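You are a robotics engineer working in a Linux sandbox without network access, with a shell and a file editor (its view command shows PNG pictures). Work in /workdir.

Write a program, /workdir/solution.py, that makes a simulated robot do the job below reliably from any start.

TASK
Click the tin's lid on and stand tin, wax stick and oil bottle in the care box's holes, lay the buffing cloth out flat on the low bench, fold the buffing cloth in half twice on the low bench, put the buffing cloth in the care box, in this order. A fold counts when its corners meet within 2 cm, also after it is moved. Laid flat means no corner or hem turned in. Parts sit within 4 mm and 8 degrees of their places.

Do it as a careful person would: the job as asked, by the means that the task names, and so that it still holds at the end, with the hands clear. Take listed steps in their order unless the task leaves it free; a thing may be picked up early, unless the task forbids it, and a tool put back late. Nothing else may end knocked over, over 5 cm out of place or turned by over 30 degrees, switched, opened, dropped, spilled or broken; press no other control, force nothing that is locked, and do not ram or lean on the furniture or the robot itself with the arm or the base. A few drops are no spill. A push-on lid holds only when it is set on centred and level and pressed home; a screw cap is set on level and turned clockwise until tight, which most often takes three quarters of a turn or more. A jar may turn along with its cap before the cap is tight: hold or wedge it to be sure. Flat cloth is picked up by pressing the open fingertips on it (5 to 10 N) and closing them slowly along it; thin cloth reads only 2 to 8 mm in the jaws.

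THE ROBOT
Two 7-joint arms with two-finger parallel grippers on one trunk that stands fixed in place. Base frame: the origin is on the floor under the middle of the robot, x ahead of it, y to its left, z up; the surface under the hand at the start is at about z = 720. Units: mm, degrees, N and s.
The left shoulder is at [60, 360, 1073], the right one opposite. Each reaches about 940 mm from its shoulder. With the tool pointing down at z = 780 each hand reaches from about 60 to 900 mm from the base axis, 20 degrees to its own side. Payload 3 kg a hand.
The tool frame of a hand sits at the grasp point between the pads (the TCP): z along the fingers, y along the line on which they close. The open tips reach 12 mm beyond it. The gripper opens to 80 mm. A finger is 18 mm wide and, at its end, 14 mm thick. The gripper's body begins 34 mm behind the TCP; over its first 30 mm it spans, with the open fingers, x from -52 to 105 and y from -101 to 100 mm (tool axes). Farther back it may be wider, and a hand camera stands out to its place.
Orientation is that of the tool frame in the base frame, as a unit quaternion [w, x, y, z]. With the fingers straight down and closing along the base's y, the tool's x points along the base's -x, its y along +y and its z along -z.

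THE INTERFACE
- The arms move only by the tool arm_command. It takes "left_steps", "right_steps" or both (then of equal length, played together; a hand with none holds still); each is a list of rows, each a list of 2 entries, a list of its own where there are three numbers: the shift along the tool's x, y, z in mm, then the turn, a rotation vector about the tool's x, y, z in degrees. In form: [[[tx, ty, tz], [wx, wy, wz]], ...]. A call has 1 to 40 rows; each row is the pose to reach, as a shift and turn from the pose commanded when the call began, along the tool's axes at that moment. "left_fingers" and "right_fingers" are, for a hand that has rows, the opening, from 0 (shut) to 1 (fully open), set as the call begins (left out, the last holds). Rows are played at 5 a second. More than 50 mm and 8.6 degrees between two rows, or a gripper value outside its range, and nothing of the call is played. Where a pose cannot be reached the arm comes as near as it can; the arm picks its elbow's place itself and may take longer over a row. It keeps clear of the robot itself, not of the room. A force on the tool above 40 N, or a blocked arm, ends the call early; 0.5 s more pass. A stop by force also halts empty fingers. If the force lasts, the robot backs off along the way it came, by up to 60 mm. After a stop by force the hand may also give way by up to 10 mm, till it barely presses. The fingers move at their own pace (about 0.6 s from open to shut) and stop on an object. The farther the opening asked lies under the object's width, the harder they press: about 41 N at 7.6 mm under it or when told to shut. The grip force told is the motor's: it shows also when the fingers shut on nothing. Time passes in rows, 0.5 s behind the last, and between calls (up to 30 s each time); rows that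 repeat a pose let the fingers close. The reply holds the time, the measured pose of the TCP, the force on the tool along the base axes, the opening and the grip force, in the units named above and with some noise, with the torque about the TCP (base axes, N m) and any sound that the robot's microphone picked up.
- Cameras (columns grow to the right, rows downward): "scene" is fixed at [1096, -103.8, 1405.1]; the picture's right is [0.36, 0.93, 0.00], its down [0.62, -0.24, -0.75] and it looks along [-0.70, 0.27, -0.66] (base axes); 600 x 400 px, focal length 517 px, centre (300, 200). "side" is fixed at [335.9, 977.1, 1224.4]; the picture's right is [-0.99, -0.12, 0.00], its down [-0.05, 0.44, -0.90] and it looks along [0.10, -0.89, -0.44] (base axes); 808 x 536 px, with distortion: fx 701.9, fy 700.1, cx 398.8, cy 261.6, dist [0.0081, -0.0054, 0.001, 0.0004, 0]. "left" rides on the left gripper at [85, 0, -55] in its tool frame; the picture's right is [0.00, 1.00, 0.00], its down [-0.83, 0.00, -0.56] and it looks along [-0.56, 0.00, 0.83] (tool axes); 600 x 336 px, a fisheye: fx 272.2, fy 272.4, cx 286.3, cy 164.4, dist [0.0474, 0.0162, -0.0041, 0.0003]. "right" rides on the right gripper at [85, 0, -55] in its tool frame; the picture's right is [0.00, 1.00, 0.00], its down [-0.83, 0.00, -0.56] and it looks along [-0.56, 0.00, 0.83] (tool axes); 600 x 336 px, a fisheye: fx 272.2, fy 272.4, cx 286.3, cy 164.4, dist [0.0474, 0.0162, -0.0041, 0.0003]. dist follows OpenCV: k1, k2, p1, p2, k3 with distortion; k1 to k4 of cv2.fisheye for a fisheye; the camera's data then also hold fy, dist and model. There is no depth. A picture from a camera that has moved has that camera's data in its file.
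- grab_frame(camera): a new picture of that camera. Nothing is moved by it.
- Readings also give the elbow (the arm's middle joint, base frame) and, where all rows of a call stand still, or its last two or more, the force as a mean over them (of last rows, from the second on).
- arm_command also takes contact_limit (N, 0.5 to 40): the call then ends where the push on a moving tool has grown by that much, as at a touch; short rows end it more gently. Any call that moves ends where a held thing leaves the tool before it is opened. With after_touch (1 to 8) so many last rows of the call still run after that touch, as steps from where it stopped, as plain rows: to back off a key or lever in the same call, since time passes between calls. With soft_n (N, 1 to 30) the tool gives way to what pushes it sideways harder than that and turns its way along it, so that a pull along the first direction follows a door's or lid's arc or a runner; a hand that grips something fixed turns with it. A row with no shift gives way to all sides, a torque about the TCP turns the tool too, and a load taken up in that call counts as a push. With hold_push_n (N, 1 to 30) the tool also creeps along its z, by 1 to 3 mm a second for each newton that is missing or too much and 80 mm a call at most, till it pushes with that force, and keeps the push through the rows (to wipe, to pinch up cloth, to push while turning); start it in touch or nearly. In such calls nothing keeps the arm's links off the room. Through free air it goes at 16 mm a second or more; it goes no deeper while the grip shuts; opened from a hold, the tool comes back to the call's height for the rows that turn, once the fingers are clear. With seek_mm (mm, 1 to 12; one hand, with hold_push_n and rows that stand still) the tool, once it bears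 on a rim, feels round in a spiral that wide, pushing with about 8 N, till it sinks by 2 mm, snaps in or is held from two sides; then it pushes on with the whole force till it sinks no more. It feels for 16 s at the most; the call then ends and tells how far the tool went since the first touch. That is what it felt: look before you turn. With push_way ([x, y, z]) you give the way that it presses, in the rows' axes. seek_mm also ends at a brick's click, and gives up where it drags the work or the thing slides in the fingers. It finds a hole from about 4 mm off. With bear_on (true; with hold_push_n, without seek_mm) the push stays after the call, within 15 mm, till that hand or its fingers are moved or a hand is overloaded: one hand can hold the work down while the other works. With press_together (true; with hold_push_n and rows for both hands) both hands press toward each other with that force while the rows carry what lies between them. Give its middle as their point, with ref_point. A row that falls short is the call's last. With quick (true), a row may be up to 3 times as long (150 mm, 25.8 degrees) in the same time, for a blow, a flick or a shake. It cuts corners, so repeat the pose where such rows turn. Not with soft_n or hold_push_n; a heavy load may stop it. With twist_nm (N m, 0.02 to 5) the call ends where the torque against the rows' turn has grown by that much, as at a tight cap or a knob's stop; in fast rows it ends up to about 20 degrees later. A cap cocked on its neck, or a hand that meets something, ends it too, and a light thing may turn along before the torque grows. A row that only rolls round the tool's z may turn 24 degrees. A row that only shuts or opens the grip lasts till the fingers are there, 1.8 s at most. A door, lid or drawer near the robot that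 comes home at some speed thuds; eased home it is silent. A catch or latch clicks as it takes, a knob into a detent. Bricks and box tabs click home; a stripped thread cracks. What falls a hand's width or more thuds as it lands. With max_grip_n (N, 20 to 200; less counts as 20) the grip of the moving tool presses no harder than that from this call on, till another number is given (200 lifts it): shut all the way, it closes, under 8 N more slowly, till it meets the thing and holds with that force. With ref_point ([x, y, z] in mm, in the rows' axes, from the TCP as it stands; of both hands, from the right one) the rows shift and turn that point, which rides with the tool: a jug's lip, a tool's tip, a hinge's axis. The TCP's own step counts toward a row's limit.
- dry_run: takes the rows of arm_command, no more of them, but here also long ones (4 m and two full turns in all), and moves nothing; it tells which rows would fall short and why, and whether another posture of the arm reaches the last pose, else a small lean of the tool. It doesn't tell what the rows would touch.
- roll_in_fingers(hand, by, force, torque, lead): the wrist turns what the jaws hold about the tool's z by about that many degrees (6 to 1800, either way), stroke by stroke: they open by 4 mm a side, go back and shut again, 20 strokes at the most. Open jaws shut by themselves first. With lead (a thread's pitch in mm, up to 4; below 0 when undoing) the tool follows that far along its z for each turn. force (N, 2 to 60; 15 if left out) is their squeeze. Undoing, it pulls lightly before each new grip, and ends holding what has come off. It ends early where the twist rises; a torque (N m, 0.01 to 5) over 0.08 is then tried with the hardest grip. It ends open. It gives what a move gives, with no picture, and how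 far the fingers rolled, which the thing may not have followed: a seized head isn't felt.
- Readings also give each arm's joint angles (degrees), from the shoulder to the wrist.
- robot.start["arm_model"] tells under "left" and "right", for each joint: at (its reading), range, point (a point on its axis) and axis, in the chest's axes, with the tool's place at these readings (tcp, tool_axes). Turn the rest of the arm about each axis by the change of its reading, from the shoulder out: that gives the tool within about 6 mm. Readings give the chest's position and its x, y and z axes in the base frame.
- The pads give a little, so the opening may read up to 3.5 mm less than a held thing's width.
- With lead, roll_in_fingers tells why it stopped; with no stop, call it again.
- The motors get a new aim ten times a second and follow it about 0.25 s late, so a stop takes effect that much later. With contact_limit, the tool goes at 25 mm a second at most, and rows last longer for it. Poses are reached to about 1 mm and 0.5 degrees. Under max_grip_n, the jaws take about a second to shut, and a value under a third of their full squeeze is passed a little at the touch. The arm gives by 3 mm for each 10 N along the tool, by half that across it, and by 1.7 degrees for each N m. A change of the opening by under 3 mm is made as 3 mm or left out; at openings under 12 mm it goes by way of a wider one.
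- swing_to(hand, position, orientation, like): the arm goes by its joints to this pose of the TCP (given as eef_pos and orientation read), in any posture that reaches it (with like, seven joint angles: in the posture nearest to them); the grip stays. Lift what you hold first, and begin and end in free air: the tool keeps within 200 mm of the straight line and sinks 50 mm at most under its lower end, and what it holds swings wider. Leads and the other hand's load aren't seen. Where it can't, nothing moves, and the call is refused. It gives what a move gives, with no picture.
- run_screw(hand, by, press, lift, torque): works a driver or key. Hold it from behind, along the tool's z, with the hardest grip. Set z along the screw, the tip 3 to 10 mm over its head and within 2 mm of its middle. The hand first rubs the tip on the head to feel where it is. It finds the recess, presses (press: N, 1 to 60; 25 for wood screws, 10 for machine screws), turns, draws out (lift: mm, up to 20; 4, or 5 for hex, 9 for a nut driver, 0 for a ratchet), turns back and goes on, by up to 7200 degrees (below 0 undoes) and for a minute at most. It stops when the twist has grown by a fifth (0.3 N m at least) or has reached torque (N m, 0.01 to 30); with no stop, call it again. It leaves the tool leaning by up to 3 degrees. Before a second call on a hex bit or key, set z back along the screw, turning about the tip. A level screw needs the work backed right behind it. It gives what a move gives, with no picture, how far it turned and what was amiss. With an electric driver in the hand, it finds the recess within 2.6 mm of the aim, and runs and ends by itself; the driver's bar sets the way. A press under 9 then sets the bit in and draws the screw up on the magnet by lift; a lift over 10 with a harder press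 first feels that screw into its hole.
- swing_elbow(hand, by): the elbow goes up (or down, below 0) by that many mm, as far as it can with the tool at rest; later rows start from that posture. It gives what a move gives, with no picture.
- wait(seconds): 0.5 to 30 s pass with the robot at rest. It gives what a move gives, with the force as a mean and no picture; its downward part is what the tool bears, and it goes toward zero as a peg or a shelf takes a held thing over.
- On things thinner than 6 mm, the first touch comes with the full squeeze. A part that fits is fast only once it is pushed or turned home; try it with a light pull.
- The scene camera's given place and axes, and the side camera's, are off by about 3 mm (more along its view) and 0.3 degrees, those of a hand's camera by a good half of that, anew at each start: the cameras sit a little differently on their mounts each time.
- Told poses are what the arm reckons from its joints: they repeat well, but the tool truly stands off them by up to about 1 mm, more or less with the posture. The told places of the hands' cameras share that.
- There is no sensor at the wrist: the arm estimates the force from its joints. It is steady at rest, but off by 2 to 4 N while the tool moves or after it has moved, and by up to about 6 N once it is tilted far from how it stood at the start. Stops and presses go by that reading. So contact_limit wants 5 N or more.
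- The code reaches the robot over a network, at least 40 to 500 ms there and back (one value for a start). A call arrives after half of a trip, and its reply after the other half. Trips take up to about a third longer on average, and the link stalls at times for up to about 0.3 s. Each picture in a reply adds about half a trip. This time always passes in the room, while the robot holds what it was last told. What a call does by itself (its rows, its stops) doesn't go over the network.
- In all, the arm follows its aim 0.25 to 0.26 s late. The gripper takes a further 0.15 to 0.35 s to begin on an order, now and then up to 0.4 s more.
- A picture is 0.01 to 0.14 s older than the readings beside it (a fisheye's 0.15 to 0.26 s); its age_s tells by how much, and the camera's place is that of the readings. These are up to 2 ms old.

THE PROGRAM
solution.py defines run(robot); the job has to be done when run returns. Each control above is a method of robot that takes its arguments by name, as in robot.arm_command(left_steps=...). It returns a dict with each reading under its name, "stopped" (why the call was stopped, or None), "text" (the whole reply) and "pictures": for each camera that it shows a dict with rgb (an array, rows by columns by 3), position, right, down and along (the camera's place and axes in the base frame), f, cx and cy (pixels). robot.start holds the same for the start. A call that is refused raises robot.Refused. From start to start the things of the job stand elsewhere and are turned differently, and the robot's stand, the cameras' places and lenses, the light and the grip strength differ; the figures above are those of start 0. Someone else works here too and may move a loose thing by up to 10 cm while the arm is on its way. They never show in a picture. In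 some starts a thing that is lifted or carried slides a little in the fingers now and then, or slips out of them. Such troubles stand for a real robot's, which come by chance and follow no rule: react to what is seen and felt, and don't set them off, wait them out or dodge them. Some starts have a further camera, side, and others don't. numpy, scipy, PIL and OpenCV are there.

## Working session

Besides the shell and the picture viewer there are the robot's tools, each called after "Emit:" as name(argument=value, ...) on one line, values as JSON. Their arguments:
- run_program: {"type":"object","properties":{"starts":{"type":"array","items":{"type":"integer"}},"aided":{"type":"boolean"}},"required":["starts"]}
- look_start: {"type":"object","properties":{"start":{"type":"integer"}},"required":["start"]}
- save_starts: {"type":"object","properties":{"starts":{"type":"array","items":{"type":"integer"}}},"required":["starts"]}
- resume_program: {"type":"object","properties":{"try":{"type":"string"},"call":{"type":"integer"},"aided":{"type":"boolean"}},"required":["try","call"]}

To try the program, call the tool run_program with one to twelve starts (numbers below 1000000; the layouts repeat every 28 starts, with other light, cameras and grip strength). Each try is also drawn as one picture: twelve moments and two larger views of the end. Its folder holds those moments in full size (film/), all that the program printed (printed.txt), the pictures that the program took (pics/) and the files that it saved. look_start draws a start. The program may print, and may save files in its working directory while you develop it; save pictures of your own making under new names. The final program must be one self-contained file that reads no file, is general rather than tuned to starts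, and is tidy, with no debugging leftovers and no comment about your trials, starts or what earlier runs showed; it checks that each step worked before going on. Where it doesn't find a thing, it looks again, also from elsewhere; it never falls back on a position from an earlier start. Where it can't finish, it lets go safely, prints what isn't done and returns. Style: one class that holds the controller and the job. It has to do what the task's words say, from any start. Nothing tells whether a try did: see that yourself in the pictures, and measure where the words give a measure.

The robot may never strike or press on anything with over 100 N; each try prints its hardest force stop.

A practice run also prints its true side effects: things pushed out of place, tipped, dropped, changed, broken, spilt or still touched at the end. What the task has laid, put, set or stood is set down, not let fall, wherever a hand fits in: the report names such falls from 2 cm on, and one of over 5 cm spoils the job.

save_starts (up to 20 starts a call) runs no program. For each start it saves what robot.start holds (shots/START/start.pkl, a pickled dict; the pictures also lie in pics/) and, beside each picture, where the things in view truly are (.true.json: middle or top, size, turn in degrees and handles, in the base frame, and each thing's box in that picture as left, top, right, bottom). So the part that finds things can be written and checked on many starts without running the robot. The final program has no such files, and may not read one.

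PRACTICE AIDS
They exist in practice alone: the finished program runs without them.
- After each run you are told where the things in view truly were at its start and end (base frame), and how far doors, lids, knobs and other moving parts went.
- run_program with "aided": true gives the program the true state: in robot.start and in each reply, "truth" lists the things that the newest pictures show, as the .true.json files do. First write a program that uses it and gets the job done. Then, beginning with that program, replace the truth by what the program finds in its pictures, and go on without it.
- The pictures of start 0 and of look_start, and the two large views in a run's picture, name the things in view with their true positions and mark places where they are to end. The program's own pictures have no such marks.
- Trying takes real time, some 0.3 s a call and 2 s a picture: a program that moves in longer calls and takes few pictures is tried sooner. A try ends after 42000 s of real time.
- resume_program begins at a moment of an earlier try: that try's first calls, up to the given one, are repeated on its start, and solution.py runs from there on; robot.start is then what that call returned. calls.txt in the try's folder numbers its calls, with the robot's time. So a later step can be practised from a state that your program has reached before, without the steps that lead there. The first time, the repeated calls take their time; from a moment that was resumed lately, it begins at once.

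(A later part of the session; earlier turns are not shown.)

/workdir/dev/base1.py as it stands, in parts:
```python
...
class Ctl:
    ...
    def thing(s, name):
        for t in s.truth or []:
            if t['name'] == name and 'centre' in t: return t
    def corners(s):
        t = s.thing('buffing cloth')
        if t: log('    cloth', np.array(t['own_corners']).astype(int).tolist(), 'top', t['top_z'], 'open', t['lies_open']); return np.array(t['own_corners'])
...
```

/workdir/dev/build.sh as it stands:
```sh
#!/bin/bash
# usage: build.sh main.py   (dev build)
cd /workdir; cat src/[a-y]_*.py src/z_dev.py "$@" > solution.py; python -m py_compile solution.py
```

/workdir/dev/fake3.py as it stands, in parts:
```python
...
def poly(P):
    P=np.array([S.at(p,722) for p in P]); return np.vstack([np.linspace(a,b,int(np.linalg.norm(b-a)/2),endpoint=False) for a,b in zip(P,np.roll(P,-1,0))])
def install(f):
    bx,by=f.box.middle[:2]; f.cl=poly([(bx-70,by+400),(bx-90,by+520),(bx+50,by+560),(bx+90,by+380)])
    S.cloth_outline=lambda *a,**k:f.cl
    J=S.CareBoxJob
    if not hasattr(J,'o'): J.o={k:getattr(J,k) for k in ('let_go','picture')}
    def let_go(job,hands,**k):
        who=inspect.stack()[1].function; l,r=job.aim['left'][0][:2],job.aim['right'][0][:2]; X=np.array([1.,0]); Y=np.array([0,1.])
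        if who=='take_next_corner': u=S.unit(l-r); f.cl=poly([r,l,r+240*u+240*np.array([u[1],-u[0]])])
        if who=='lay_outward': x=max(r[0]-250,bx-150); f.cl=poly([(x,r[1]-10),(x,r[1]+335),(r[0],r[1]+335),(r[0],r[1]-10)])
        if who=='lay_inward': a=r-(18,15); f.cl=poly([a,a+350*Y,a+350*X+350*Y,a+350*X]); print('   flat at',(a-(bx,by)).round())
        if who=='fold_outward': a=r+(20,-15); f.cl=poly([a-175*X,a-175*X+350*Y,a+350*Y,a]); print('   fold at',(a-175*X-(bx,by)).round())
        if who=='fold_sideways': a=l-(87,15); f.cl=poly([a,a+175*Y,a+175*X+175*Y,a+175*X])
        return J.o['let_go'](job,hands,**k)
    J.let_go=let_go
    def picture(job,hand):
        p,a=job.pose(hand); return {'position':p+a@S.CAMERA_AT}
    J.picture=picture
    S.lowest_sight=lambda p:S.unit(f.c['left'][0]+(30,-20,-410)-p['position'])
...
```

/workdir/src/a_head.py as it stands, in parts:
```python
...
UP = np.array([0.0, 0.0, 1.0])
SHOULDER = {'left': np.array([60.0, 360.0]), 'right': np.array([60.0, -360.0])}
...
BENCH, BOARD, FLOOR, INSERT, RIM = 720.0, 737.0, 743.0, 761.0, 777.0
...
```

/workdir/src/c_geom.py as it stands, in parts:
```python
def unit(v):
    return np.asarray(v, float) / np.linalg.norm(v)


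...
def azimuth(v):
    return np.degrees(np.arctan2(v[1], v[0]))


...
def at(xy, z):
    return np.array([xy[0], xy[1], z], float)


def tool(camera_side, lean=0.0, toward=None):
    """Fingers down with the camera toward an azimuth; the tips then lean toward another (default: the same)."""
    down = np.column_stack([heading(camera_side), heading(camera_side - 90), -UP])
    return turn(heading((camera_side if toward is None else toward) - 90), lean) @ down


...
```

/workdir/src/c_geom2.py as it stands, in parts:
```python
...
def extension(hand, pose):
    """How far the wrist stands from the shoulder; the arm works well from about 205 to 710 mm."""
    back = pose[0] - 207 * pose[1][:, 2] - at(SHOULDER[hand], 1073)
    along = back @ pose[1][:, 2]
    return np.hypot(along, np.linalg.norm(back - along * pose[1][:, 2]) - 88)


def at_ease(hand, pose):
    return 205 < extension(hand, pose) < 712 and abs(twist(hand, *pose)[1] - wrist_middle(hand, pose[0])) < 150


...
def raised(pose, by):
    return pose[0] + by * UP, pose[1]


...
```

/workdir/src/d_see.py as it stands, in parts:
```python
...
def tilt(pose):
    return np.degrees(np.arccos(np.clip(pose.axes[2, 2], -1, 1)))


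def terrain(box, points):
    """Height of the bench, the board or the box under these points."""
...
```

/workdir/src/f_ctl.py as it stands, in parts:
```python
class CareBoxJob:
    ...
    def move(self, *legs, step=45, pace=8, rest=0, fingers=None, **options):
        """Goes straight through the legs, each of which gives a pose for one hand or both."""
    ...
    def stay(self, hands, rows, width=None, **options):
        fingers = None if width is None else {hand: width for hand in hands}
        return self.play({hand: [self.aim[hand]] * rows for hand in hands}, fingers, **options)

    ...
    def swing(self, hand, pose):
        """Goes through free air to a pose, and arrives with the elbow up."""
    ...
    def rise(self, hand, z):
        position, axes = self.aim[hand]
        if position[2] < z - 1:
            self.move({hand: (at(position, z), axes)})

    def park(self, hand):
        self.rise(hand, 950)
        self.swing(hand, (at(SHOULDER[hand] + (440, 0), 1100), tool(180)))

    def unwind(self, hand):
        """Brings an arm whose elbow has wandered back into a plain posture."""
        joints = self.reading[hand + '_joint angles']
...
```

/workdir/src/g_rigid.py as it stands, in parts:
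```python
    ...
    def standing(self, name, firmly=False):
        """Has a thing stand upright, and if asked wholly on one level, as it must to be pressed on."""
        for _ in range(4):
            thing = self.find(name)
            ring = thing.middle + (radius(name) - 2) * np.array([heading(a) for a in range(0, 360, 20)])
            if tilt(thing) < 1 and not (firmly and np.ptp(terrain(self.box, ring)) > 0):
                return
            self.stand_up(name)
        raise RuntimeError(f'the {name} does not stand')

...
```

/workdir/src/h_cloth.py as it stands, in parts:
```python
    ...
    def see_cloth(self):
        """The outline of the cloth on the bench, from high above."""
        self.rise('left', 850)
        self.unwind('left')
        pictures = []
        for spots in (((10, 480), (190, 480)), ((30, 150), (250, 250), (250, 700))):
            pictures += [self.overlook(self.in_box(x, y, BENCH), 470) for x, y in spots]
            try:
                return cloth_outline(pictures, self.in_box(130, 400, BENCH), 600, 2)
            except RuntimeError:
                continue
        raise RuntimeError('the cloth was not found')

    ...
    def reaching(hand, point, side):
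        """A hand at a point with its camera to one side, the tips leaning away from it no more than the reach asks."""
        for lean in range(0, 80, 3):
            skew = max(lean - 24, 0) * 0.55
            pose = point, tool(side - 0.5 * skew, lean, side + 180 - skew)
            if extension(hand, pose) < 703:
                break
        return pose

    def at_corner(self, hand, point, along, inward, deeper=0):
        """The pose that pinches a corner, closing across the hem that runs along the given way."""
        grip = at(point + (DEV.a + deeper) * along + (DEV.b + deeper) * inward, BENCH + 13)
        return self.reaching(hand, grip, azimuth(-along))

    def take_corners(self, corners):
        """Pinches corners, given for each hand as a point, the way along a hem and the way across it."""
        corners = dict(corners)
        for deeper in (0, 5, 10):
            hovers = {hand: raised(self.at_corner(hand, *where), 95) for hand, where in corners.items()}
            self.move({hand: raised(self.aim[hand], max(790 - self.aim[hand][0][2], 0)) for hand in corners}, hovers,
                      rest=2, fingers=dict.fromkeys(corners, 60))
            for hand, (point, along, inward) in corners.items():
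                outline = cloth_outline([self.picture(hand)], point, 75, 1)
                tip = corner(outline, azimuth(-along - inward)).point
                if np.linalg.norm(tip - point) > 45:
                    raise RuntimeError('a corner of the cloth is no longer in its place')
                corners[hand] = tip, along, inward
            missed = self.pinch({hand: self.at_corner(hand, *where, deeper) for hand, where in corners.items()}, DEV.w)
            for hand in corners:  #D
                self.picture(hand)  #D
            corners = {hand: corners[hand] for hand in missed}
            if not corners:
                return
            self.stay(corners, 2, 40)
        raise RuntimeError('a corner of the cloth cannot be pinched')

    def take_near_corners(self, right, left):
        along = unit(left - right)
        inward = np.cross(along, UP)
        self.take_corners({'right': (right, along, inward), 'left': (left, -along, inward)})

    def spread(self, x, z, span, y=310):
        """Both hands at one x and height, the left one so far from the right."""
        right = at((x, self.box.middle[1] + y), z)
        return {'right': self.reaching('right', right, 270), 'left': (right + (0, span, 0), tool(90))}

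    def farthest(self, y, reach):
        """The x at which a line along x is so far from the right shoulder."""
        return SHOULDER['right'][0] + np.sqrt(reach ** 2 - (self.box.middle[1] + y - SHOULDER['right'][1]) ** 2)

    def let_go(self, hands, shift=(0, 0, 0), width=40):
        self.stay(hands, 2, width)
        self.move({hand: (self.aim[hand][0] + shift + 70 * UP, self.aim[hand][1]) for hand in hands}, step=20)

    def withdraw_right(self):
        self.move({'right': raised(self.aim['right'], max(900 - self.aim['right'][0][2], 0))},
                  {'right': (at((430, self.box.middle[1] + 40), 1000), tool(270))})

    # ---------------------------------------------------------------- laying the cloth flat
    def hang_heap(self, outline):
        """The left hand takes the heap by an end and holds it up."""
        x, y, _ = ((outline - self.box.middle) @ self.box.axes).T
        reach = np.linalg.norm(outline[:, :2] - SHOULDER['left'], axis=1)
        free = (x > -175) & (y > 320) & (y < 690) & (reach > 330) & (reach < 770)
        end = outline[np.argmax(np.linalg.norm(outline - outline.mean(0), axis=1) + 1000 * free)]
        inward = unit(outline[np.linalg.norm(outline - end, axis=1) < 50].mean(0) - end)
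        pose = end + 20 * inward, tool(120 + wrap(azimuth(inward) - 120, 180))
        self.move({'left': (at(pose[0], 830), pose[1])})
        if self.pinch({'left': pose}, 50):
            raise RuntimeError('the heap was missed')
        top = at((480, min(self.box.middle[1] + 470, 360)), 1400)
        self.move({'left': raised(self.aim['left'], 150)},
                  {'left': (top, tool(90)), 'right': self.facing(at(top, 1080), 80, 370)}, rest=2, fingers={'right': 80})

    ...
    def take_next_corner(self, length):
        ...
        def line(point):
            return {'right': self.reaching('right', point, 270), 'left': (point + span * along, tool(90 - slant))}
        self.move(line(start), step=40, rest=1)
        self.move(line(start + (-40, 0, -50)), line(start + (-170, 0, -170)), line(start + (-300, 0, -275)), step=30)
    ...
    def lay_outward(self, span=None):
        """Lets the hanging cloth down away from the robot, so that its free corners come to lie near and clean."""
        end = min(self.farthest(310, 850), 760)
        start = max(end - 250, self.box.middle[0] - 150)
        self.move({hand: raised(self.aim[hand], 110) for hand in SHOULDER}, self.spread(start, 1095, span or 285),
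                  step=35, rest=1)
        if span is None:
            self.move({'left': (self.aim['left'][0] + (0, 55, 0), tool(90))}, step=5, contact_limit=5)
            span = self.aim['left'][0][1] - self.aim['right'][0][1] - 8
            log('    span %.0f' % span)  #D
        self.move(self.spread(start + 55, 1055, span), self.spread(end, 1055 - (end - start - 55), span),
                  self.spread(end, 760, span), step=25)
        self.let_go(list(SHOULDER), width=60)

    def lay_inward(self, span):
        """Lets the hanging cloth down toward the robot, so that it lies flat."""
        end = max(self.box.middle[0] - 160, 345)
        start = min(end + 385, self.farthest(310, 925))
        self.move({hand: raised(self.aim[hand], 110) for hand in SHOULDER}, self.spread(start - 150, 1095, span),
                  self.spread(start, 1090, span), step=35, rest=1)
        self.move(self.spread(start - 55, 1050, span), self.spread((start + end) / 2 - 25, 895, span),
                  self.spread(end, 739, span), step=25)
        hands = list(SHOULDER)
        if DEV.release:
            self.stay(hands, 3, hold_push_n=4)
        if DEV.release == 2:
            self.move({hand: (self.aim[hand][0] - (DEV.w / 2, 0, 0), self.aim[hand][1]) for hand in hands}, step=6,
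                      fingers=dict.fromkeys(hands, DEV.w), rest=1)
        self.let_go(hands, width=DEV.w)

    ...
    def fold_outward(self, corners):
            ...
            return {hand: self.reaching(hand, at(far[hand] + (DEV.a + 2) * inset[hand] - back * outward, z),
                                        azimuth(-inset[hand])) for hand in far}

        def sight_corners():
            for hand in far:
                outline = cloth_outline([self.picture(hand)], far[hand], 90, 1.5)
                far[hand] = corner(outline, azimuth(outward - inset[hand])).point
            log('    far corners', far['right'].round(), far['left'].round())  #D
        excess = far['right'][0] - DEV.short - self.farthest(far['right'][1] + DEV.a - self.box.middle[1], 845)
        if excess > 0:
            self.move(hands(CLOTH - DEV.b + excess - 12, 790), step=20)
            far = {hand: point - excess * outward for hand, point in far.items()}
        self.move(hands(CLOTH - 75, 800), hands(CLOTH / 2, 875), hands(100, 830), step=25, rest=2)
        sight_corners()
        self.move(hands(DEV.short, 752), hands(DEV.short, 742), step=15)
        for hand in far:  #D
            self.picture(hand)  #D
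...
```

```bash
cd /workdir && python - <<'E'
def sub(f,a,b,n=1):
    s=open(f).read(); assert s.count(a)>=1,(f,a); open(f,'w').write(s.replace(a,b) if n==0 else s.replace(a,b,n))
sub('src/c_geom2.py','from about 205 to 710 mm','from about 230 to 710 mm'); sub('src/c_geom2.py','205 < ext','230 < ext')
h='src/h_cloth.py'
sub(h,'''        """A hand at a point with its camera to one side, the tips leaning away from it no more than the reach asks."""
        for lean in range(0, 80, 3):
            skew = max(lean - 24, 0) * 0.55
            pose = point, tool(side - 0.5 * skew, lean, side + 180 - skew)
            if extension(hand, pose) < 703:
                break
''','''        """A hand at a point with its camera to one side, leaning no more than its reach asks."""
        near = extension(hand, (point, tool(side))) < 400
        for lean in range(0, 80, 3):
            skew = max(lean - 24, 0) * 0.55
            pose = point, tool(side - 0.5 * skew, lean, side + 180 - skew)
            if near:
                pose = point, tool(side, lean, azimuth(SHOULDER[hand] - point[:2]))
            if (228 if point[2] < RIM else 260) < extension(hand, pose) < 703:
                break
''')
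sub(h,"hovers = {hand: raised(self.at_corner(hand, *where), 95) for hand, where in corners.items()}","hovers = {hand: self.at_corner(hand, *where, 0, 95) for hand, where in corners.items()}")
sub(h,"along, inward, deeper=0):","along, inward, deeper=0, above=0):"); sub(h,"BENCH + 13)","BENCH + 13 + above)")
sub(h,"'left': (right + (0, span, 0), tool(90))}","'left': self.reaching('left', right + (0, span, 0), 90)}")
sub(h,"""            return {'right': self.reaching('right', point, 270), 'left': (point + span * along, tool(90 - slant))}""","""            return {'right': self.reaching('right', point, 270),
                    'left': self.reaching('left', point + span * along, 90 - slant)}""")
sub(h,"self.move({'left': (self.aim['left'][0] + (0, 55, 0), tool(90))}","self.move({'left': (self.aim['left'][0] + (0, 55, 0), self.aim['left'][1])}")
sub(h,"end = max(self.box.middle[0] - 160, 345)","end = np.clip(self.farthest(310, 835) - 320, self.box.middle[0] - 160, 420)")
sub(h,"self.box.middle[1], 845)","self.box.middle[1], 835)")
sub(h,"""    def let_go(self, hands, shift=(0, 0, 0), width=40):
        self.stay(hands, 2, width)
        self.move({hand: (self.aim[hand][0] + shift + 70 * UP, self.aim[hand][1]) for hand in hands}, step=20)
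""","""    def lifted(self, hands, by):
        return {hand: self.reaching(hand, self.aim[hand][0] + by * UP, azimuth(self.aim[hand][1][:, 0])) for hand in hands}

    def let_go(self, hands, width=40):
        self.stay(hands, 2, width)
        self.move(self.lifted(hands, 70), step=20)
""")
sub(h,"{hand: raised(self.aim[hand], 110) for hand in SHOULDER}","self.lifted(SHOULDER, 110)",0)
sub(h,"self.move({hand: raised(self.aim[hand], max(790 - self.aim[hand][0][2], 0)) for hand in corners}, hovers,\n                      rest=2,","self.move(hovers, rest=2,")
sub(h,"            self.stay(corners, 2, 40)\n","            self.let_go(corners)\n")
sub(h,"        self.rise('left', 850)\n","")
g='src/g_rigid.py'
sub(g,"""            if tilt(thing) < 1 and not (firmly and np.ptp(terrain(self.box, ring)) > 0):""","""            handy = at_ease('left', (at(thing.middle, 880), tool(180)))
            if tilt(thing) < 1 and handy and not (firmly and np.ptp(terrain(self.box, ring)) > 0):""")
sub(g,'"""Has a thing stand upright, and if','"""Has a thing stand upright in the left hand\'s reach, and if')
sub('dev/fake3.py',"S.cloth_outline=lambda *a,**k:f.cl","""S.cloth_outline=lambda p,m,*a,**k:poly([m[:2]+d for d in ((0,0),(-80,0),(-80,80*np.sign(by+480-m[1])),(0,80*np.sign(by+480-m[1])))]) if inspect.stack()[1].function=='sight_corners' else f.cl""")
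E
dev/build.sh dev/c1.py; export OMP_NUM_THREADS=1;  (T=/workdir/dev/tmp2 python dev/fake3.py 5 9 23 20 4 > dev/tmp/o2 2>&1 &  python dev/fake3.py 2 8 3 19 24 > dev/tmp/o1 2>&1; wait; cat dev/tmp/o1 dev/tmp/o2 | grep -v "~~~\|\^^^" | cut -c1-200)
```

```text
  #222 l t=129.4 rt=5 n=15  at [ 630.  527. 1187.] err [-140.5 -128.4  146.7] 36.3 F [0. 0. 0.] op 2 J [-24, 52, -4, 22, 31, 143, -114]  {'heard': 'snap'}
ERROR an arm fell short
FATAL d, pose in self.spread(450, 770, 250, 350).items() if hand in holding}, step=30)
  File "/workdir/solution.py", line 520, in move
    return self.play({hand: path[1:] + path[-1:] * rest for hand, path in paths.items()}, fingers, **options)
  File "/workdir/solution.py", line 509, in play
    raise RuntimeError(stopped or 'an arm fell short')
RuntimeError: an arm fell short

  #344 l t=215.1 rt=8 n=15  at [ 631.  527. 1186.] err [-139.6 -128.4  145.8] 36.4 F [0. 0. 0.] op 2 J [-28, 54, 10, 21, 21, 143, -111]  {'heard': 'snap'}
ERROR an arm fell short
FATAL d, pose in self.spread(450, 770, 250, 350).items() if hand in holding}, step=30)
  File "/workdir/solution.py", line 520, in move
    return self.play({hand: path[1:] + path[-1:] * rest for hand, path in paths.items()}, fingers, **options)
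  File "/workdir/solution.py", line 509, in play
    raise RuntimeError(stopped or 'an arm fell short')
RuntimeError: an arm fell short

   flat at [-178.  295.]
   fold at [-91. 298.]
2 [500.  20.   0.] t 329 {'stick': [10, 116, 774], 'bottle': [72, 116, 789], 'tin': [-65, 116, 760]} dry fails 0
short left 22 [ 646.  529. 1194.] [ -24.   52.   -4.   22.   31.  143. -114.]
short left 22 [ 619.  529. 1161.] [ -25.   64.  -11.    6.   40.  149. -111.]
8 [450. -30.   0.] t 133 {'stick': [10, 116, 774], 'bottle': [72, 116, 789], 'tin': [-65, 116, 760]} dry fails 0
short left 22 [ 646.  529. 1194.] [ -28.   54.   10.   21.   21.  143. -111.]
short left 22 [ 620.  529. 1160.] [ -26.   64.    3.    6.   26.  149. -110.]
3 [500. -30.   0.] t 219 {'stick': [10, 116, 774], 'bottle': [72, 116, 789], 'tin': [-65, 116, 760]} dry fails 0
   flat at [-105.  295.]
   fold at [ 70. 298.]
19 [ 450. -130.    0.] t 340 {'stick': [10, 116, 774], 'bottle': [72, 116, 789], 'tin': [-65, 116, 760]} dry fails 0
   flat at [-137.  295.]
   fold at [ 38. 298.]
24 [450. -80.   0.] t 329 {'stick': [10, 116, 774], 'bottle': [72, 116, 789], 'tin': [-66, 116, 760]} dry fails 0
  File "/workdir/solution.py", line 965, in take_corners
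    self.move(hovers, rest=2, fingers=dict.fromkeys(corners, 60))
  File "/workdir/solution.py", line 520, in move
    return self.play({hand: path[1:] + path[-1:] * rest for hand, path in paths.items()}, fingers, **options)
  File "/workdir/solution.py", line 509, in play
    raise RuntimeError(stopped or 'an arm fell short')
RuntimeError: an arm fell short

FATAL ox(55, -40, 890), axes)}, {'left': (self.in_box(-70, -40, 766), axes)}, step=15)
  File "/workdir/solution.py", line 520, in move
    return self.play({hand: path[1:] + path[-1:] * rest for hand, path in paths.items()}, fingers, **options)
  File "/workdir/solution.py", line 509, in play
    raise RuntimeError(stopped or 'an arm fell short')
RuntimeError: an arm fell short

  #556 l t=228.0 rt=12 n=15  at [ 631.  527. 1186.] err [-139.6 -128.4  145.8] 36.4 F [0. 0. 0.] op 2 J [-28, 54, 10, 21, 21, 143, -111]  {'heard': 'snap'}
ERROR an arm fell short
FATAL d, pose in self.spread(450, 770, 250, 350).items() if hand in holding}, step=30)
  File "/workdir/solution.py", line 520, in move
    return self.play({hand: path[1:] + path[-1:] * rest for hand, path in paths.items()}, fingers, **options)
  File "/workdir/solution.py", line 509, in play
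    raise RuntimeError(stopped or 'an arm fell short')
RuntimeError: an arm fell short

   flat at [-66. 295.]
short right 33 [398. 129. 828.] [164. -99. -90. 112. -98.  93.   8.]
5 [ 450. -180.    0.] t 217 {'stick': [10, 116, 774], 'bottle': [72, 116, 789], 'tin': [-66, 116, 760]} dry fails 0
   flat at [-178.  295.]
   fold at [-38. 296.]
short left 15 [388. -20. 774.] [-113.  -28.  164.  134.   19.   20. -209.]
9 [450.  20.   0.] t 325 {'stick': [10, 116, 774], 'bottle': [72, 116, 789], 'tin': [-66, 116, 760]} dry fails 0
   flat at [-137.  295.]
   fold at [ 38. 298.]
23 [450. -80.   0.] t 372 {'stick': [10, 116, 774], 'bottle': [72, 116, 789], 'tin': [-65, 116, 760]} dry fails 0
short left 22 [ 646.  529. 1194.] [ -28.   54.   10.   21.   21.  143. -111.]
short left 22 [ 620.  529. 1160.] [ -26.   64.    3.    6.   26.  149. -110.]
20 [500. -30.   0.] t 232 {'stick': [10, 116, 774], 'bottle': [72, 116, 789], 'tin': [-66, 116, 760]} dry fails 0
   flat at [-137.  295.]
   fold at [ 38. 298.]
4 [450. -80.   0.] t 371 {'stick': [10, 116, 774], 'bottle': [72, 116, 789], 'tin': [-65, 116, 760]} dry fails 0
```

```bash
cd /workdir && python - <<'E'
def sub(f,a,b,n=1):
    s=open(f).read(); assert s.count(a)>=1,(f,a); open(f,'w').write(s.replace(a,b) if n==0 else s.replace(a,b,n))
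h='src/h_cloth.py'
sub(h,'''        near = extension(hand, (point, tool(side))) < 400
        for lean in range(0, 80, 3):
            skew = max(lean - 24, 0) * 0.55
            pose = point, tool(side - 0.5 * skew, lean, side + 180 - skew)
            if near:
                pose = point, tool(side, lean, azimuth(SHOULDER[hand] - point[:2]))
''','''        near = extension(hand, (point, tool(side))) < 400
        for lean in range(0, 80, 3):
            if hand == 'right' and not near:
                skew = max(lean - 24, 0) * 0.55
                pose = point, tool(side - 0.5 * skew, lean, side + 180 - skew)
            else:
                pose = point, tool(side, -lean if near else lean, azimuth(point[:2] - SHOULDER[hand]))
''')
sub(h,'''        self.move({'right': raised(self.aim['right'], max(900 - self.aim['right'][0][2], 0))},
                  {'right': (at((430, self.box.middle[1] + 40), 1000), tool(270))})
''','''        self.move(self.lifted(['right'], max(900 - self.aim['right'][0][2], 0)),
                  {'right': (at((430, self.box.middle[1] + 60), 1000), tool(270))})
        self.unwind('right')
''')
sub('src/f_ctl.py','''> 40:
            self.rise(hand, 950)
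            position, axes = self.aim[hand]
            away = SHOULDER[hand] + 520 * unit(position[:2] - SHOULDER[hand])
            self.swing(hand, (at(away, 1000), tool(150 if hand == 'left' else 240)))''','''> 25:
            self.rise(hand, 950)
            position, axes = self.aim[hand]
            away = SHOULDER[hand] + 540 * unit(position[:2] - SHOULDER[hand])
            self.swing(hand, (at(away, 1000), tool(150 if hand == 'left' else 260)))''')
sub('src/f_ctl.py','''        if position[2] < z - 1:
            self.move({hand: (at(position, z), axes)})''','''        if position[2] < z - 1:
            away = position[:2] - SHOULDER[hand]
            clear = SHOULDER[hand] + unit(away) * np.clip(np.linalg.norm(away), 400, 720)
            self.move({hand: (at(position, min(z, max(position[2], 830))), axes)}, {hand: (at(clear, z), axes)})''')
sub(h,"        self.move({'left': (at(pose[0], 830), pose[1])})\n","        self.unwind('left')\n        self.move({'left': (at(pose[0], 830), pose[1])})\n",0)
sub(h,"        inward = np.cross(along, UP)\n","        inward = np.cross(along, UP)\n        self.unwind('left')\n")
E
dev/build.sh dev/c1.py; export OMP_NUM_THREADS=1;  (T=/workdir/dev/tmp2 python dev/fake3.py 5 9 10 17 > dev/tmp/o2 2>&1 &  python dev/fake3.py 2 8 3 0 > dev/tmp/o1 2>&1; wait; cat dev/tmp/o1 dev/tmp/o2 | grep -v "~~~\|\^^^" | cut -c1-200); grep -c swing dev/tmp/log0.txt
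```

```text
   flat at [-178.  295.]
   fold at [-91. 298.]
2 [500.  20.   0.] t 339 {'stick': [10, 116, 774], 'bottle': [72, 116, 789], 'tin': [-65, 116, 760]} dry fails 0
   flat at [-178.  295.]
   fold at [ 27. 296.]
8 [450. -30.   0.] t 288 {'stick': [10, 116, 774], 'bottle': [72, 116, 789], 'tin': [-65, 116, 760]} dry fails 0
   flat at [-178.  295.]
   fold at [-60. 298.]
3 [500. -30.   0.] t 373 {'stick': [10, 116, 774], 'bottle': [72, 116, 789], 'tin': [-65, 116, 760]} dry fails 0
   flat at [-192.  295.]
   fold at [-17. 298.]
0 [500. -80.   0.] t 329 {'stick': [10, 116, 774], 'bottle': [72, 116, 789], 'tin': [-65, 116, 760]} dry fails 0
   flat at [-66. 295.]
   fold at [144. 296.]
5 [ 450. -180.    0.] t 302 {'stick': [10, 116, 774], 'bottle': [72, 116, 789], 'tin': [-66, 116, 760]} dry fails 0
   flat at [-178.  295.]
   fold at [-38. 296.]
9 [450.  20.   0.] t 341 {'stick': [10, 116, 774], 'bottle': [72, 116, 789], 'tin': [-66, 116, 760]} dry fails 0
   flat at [-52. 295.]
   fold at [158. 296.]
10 [ 450. -180.    0.] t 291 {'stick': [10, 116, 774], 'bottle': [72, 116, 789], 'tin': [-66, 116, 760]} dry fails 0
   flat at [-102.  295.]
   fold at [ 73. 298.]
17 [ 500. -180.    0.] t 331 {'stick': [10, 116, 774], 'bottle': [72, 116, 789], 'tin': [-65, 116, 760]} dry fails 0
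5
```

```bash
cd /workdir && sed -i 's/self.box.middle\[0\] - 160, 420)/self.box.middle[0] - 152, 420)/' src/h_cloth.py && dev/build.sh dev/c1.py
```

```text
(no output)
```

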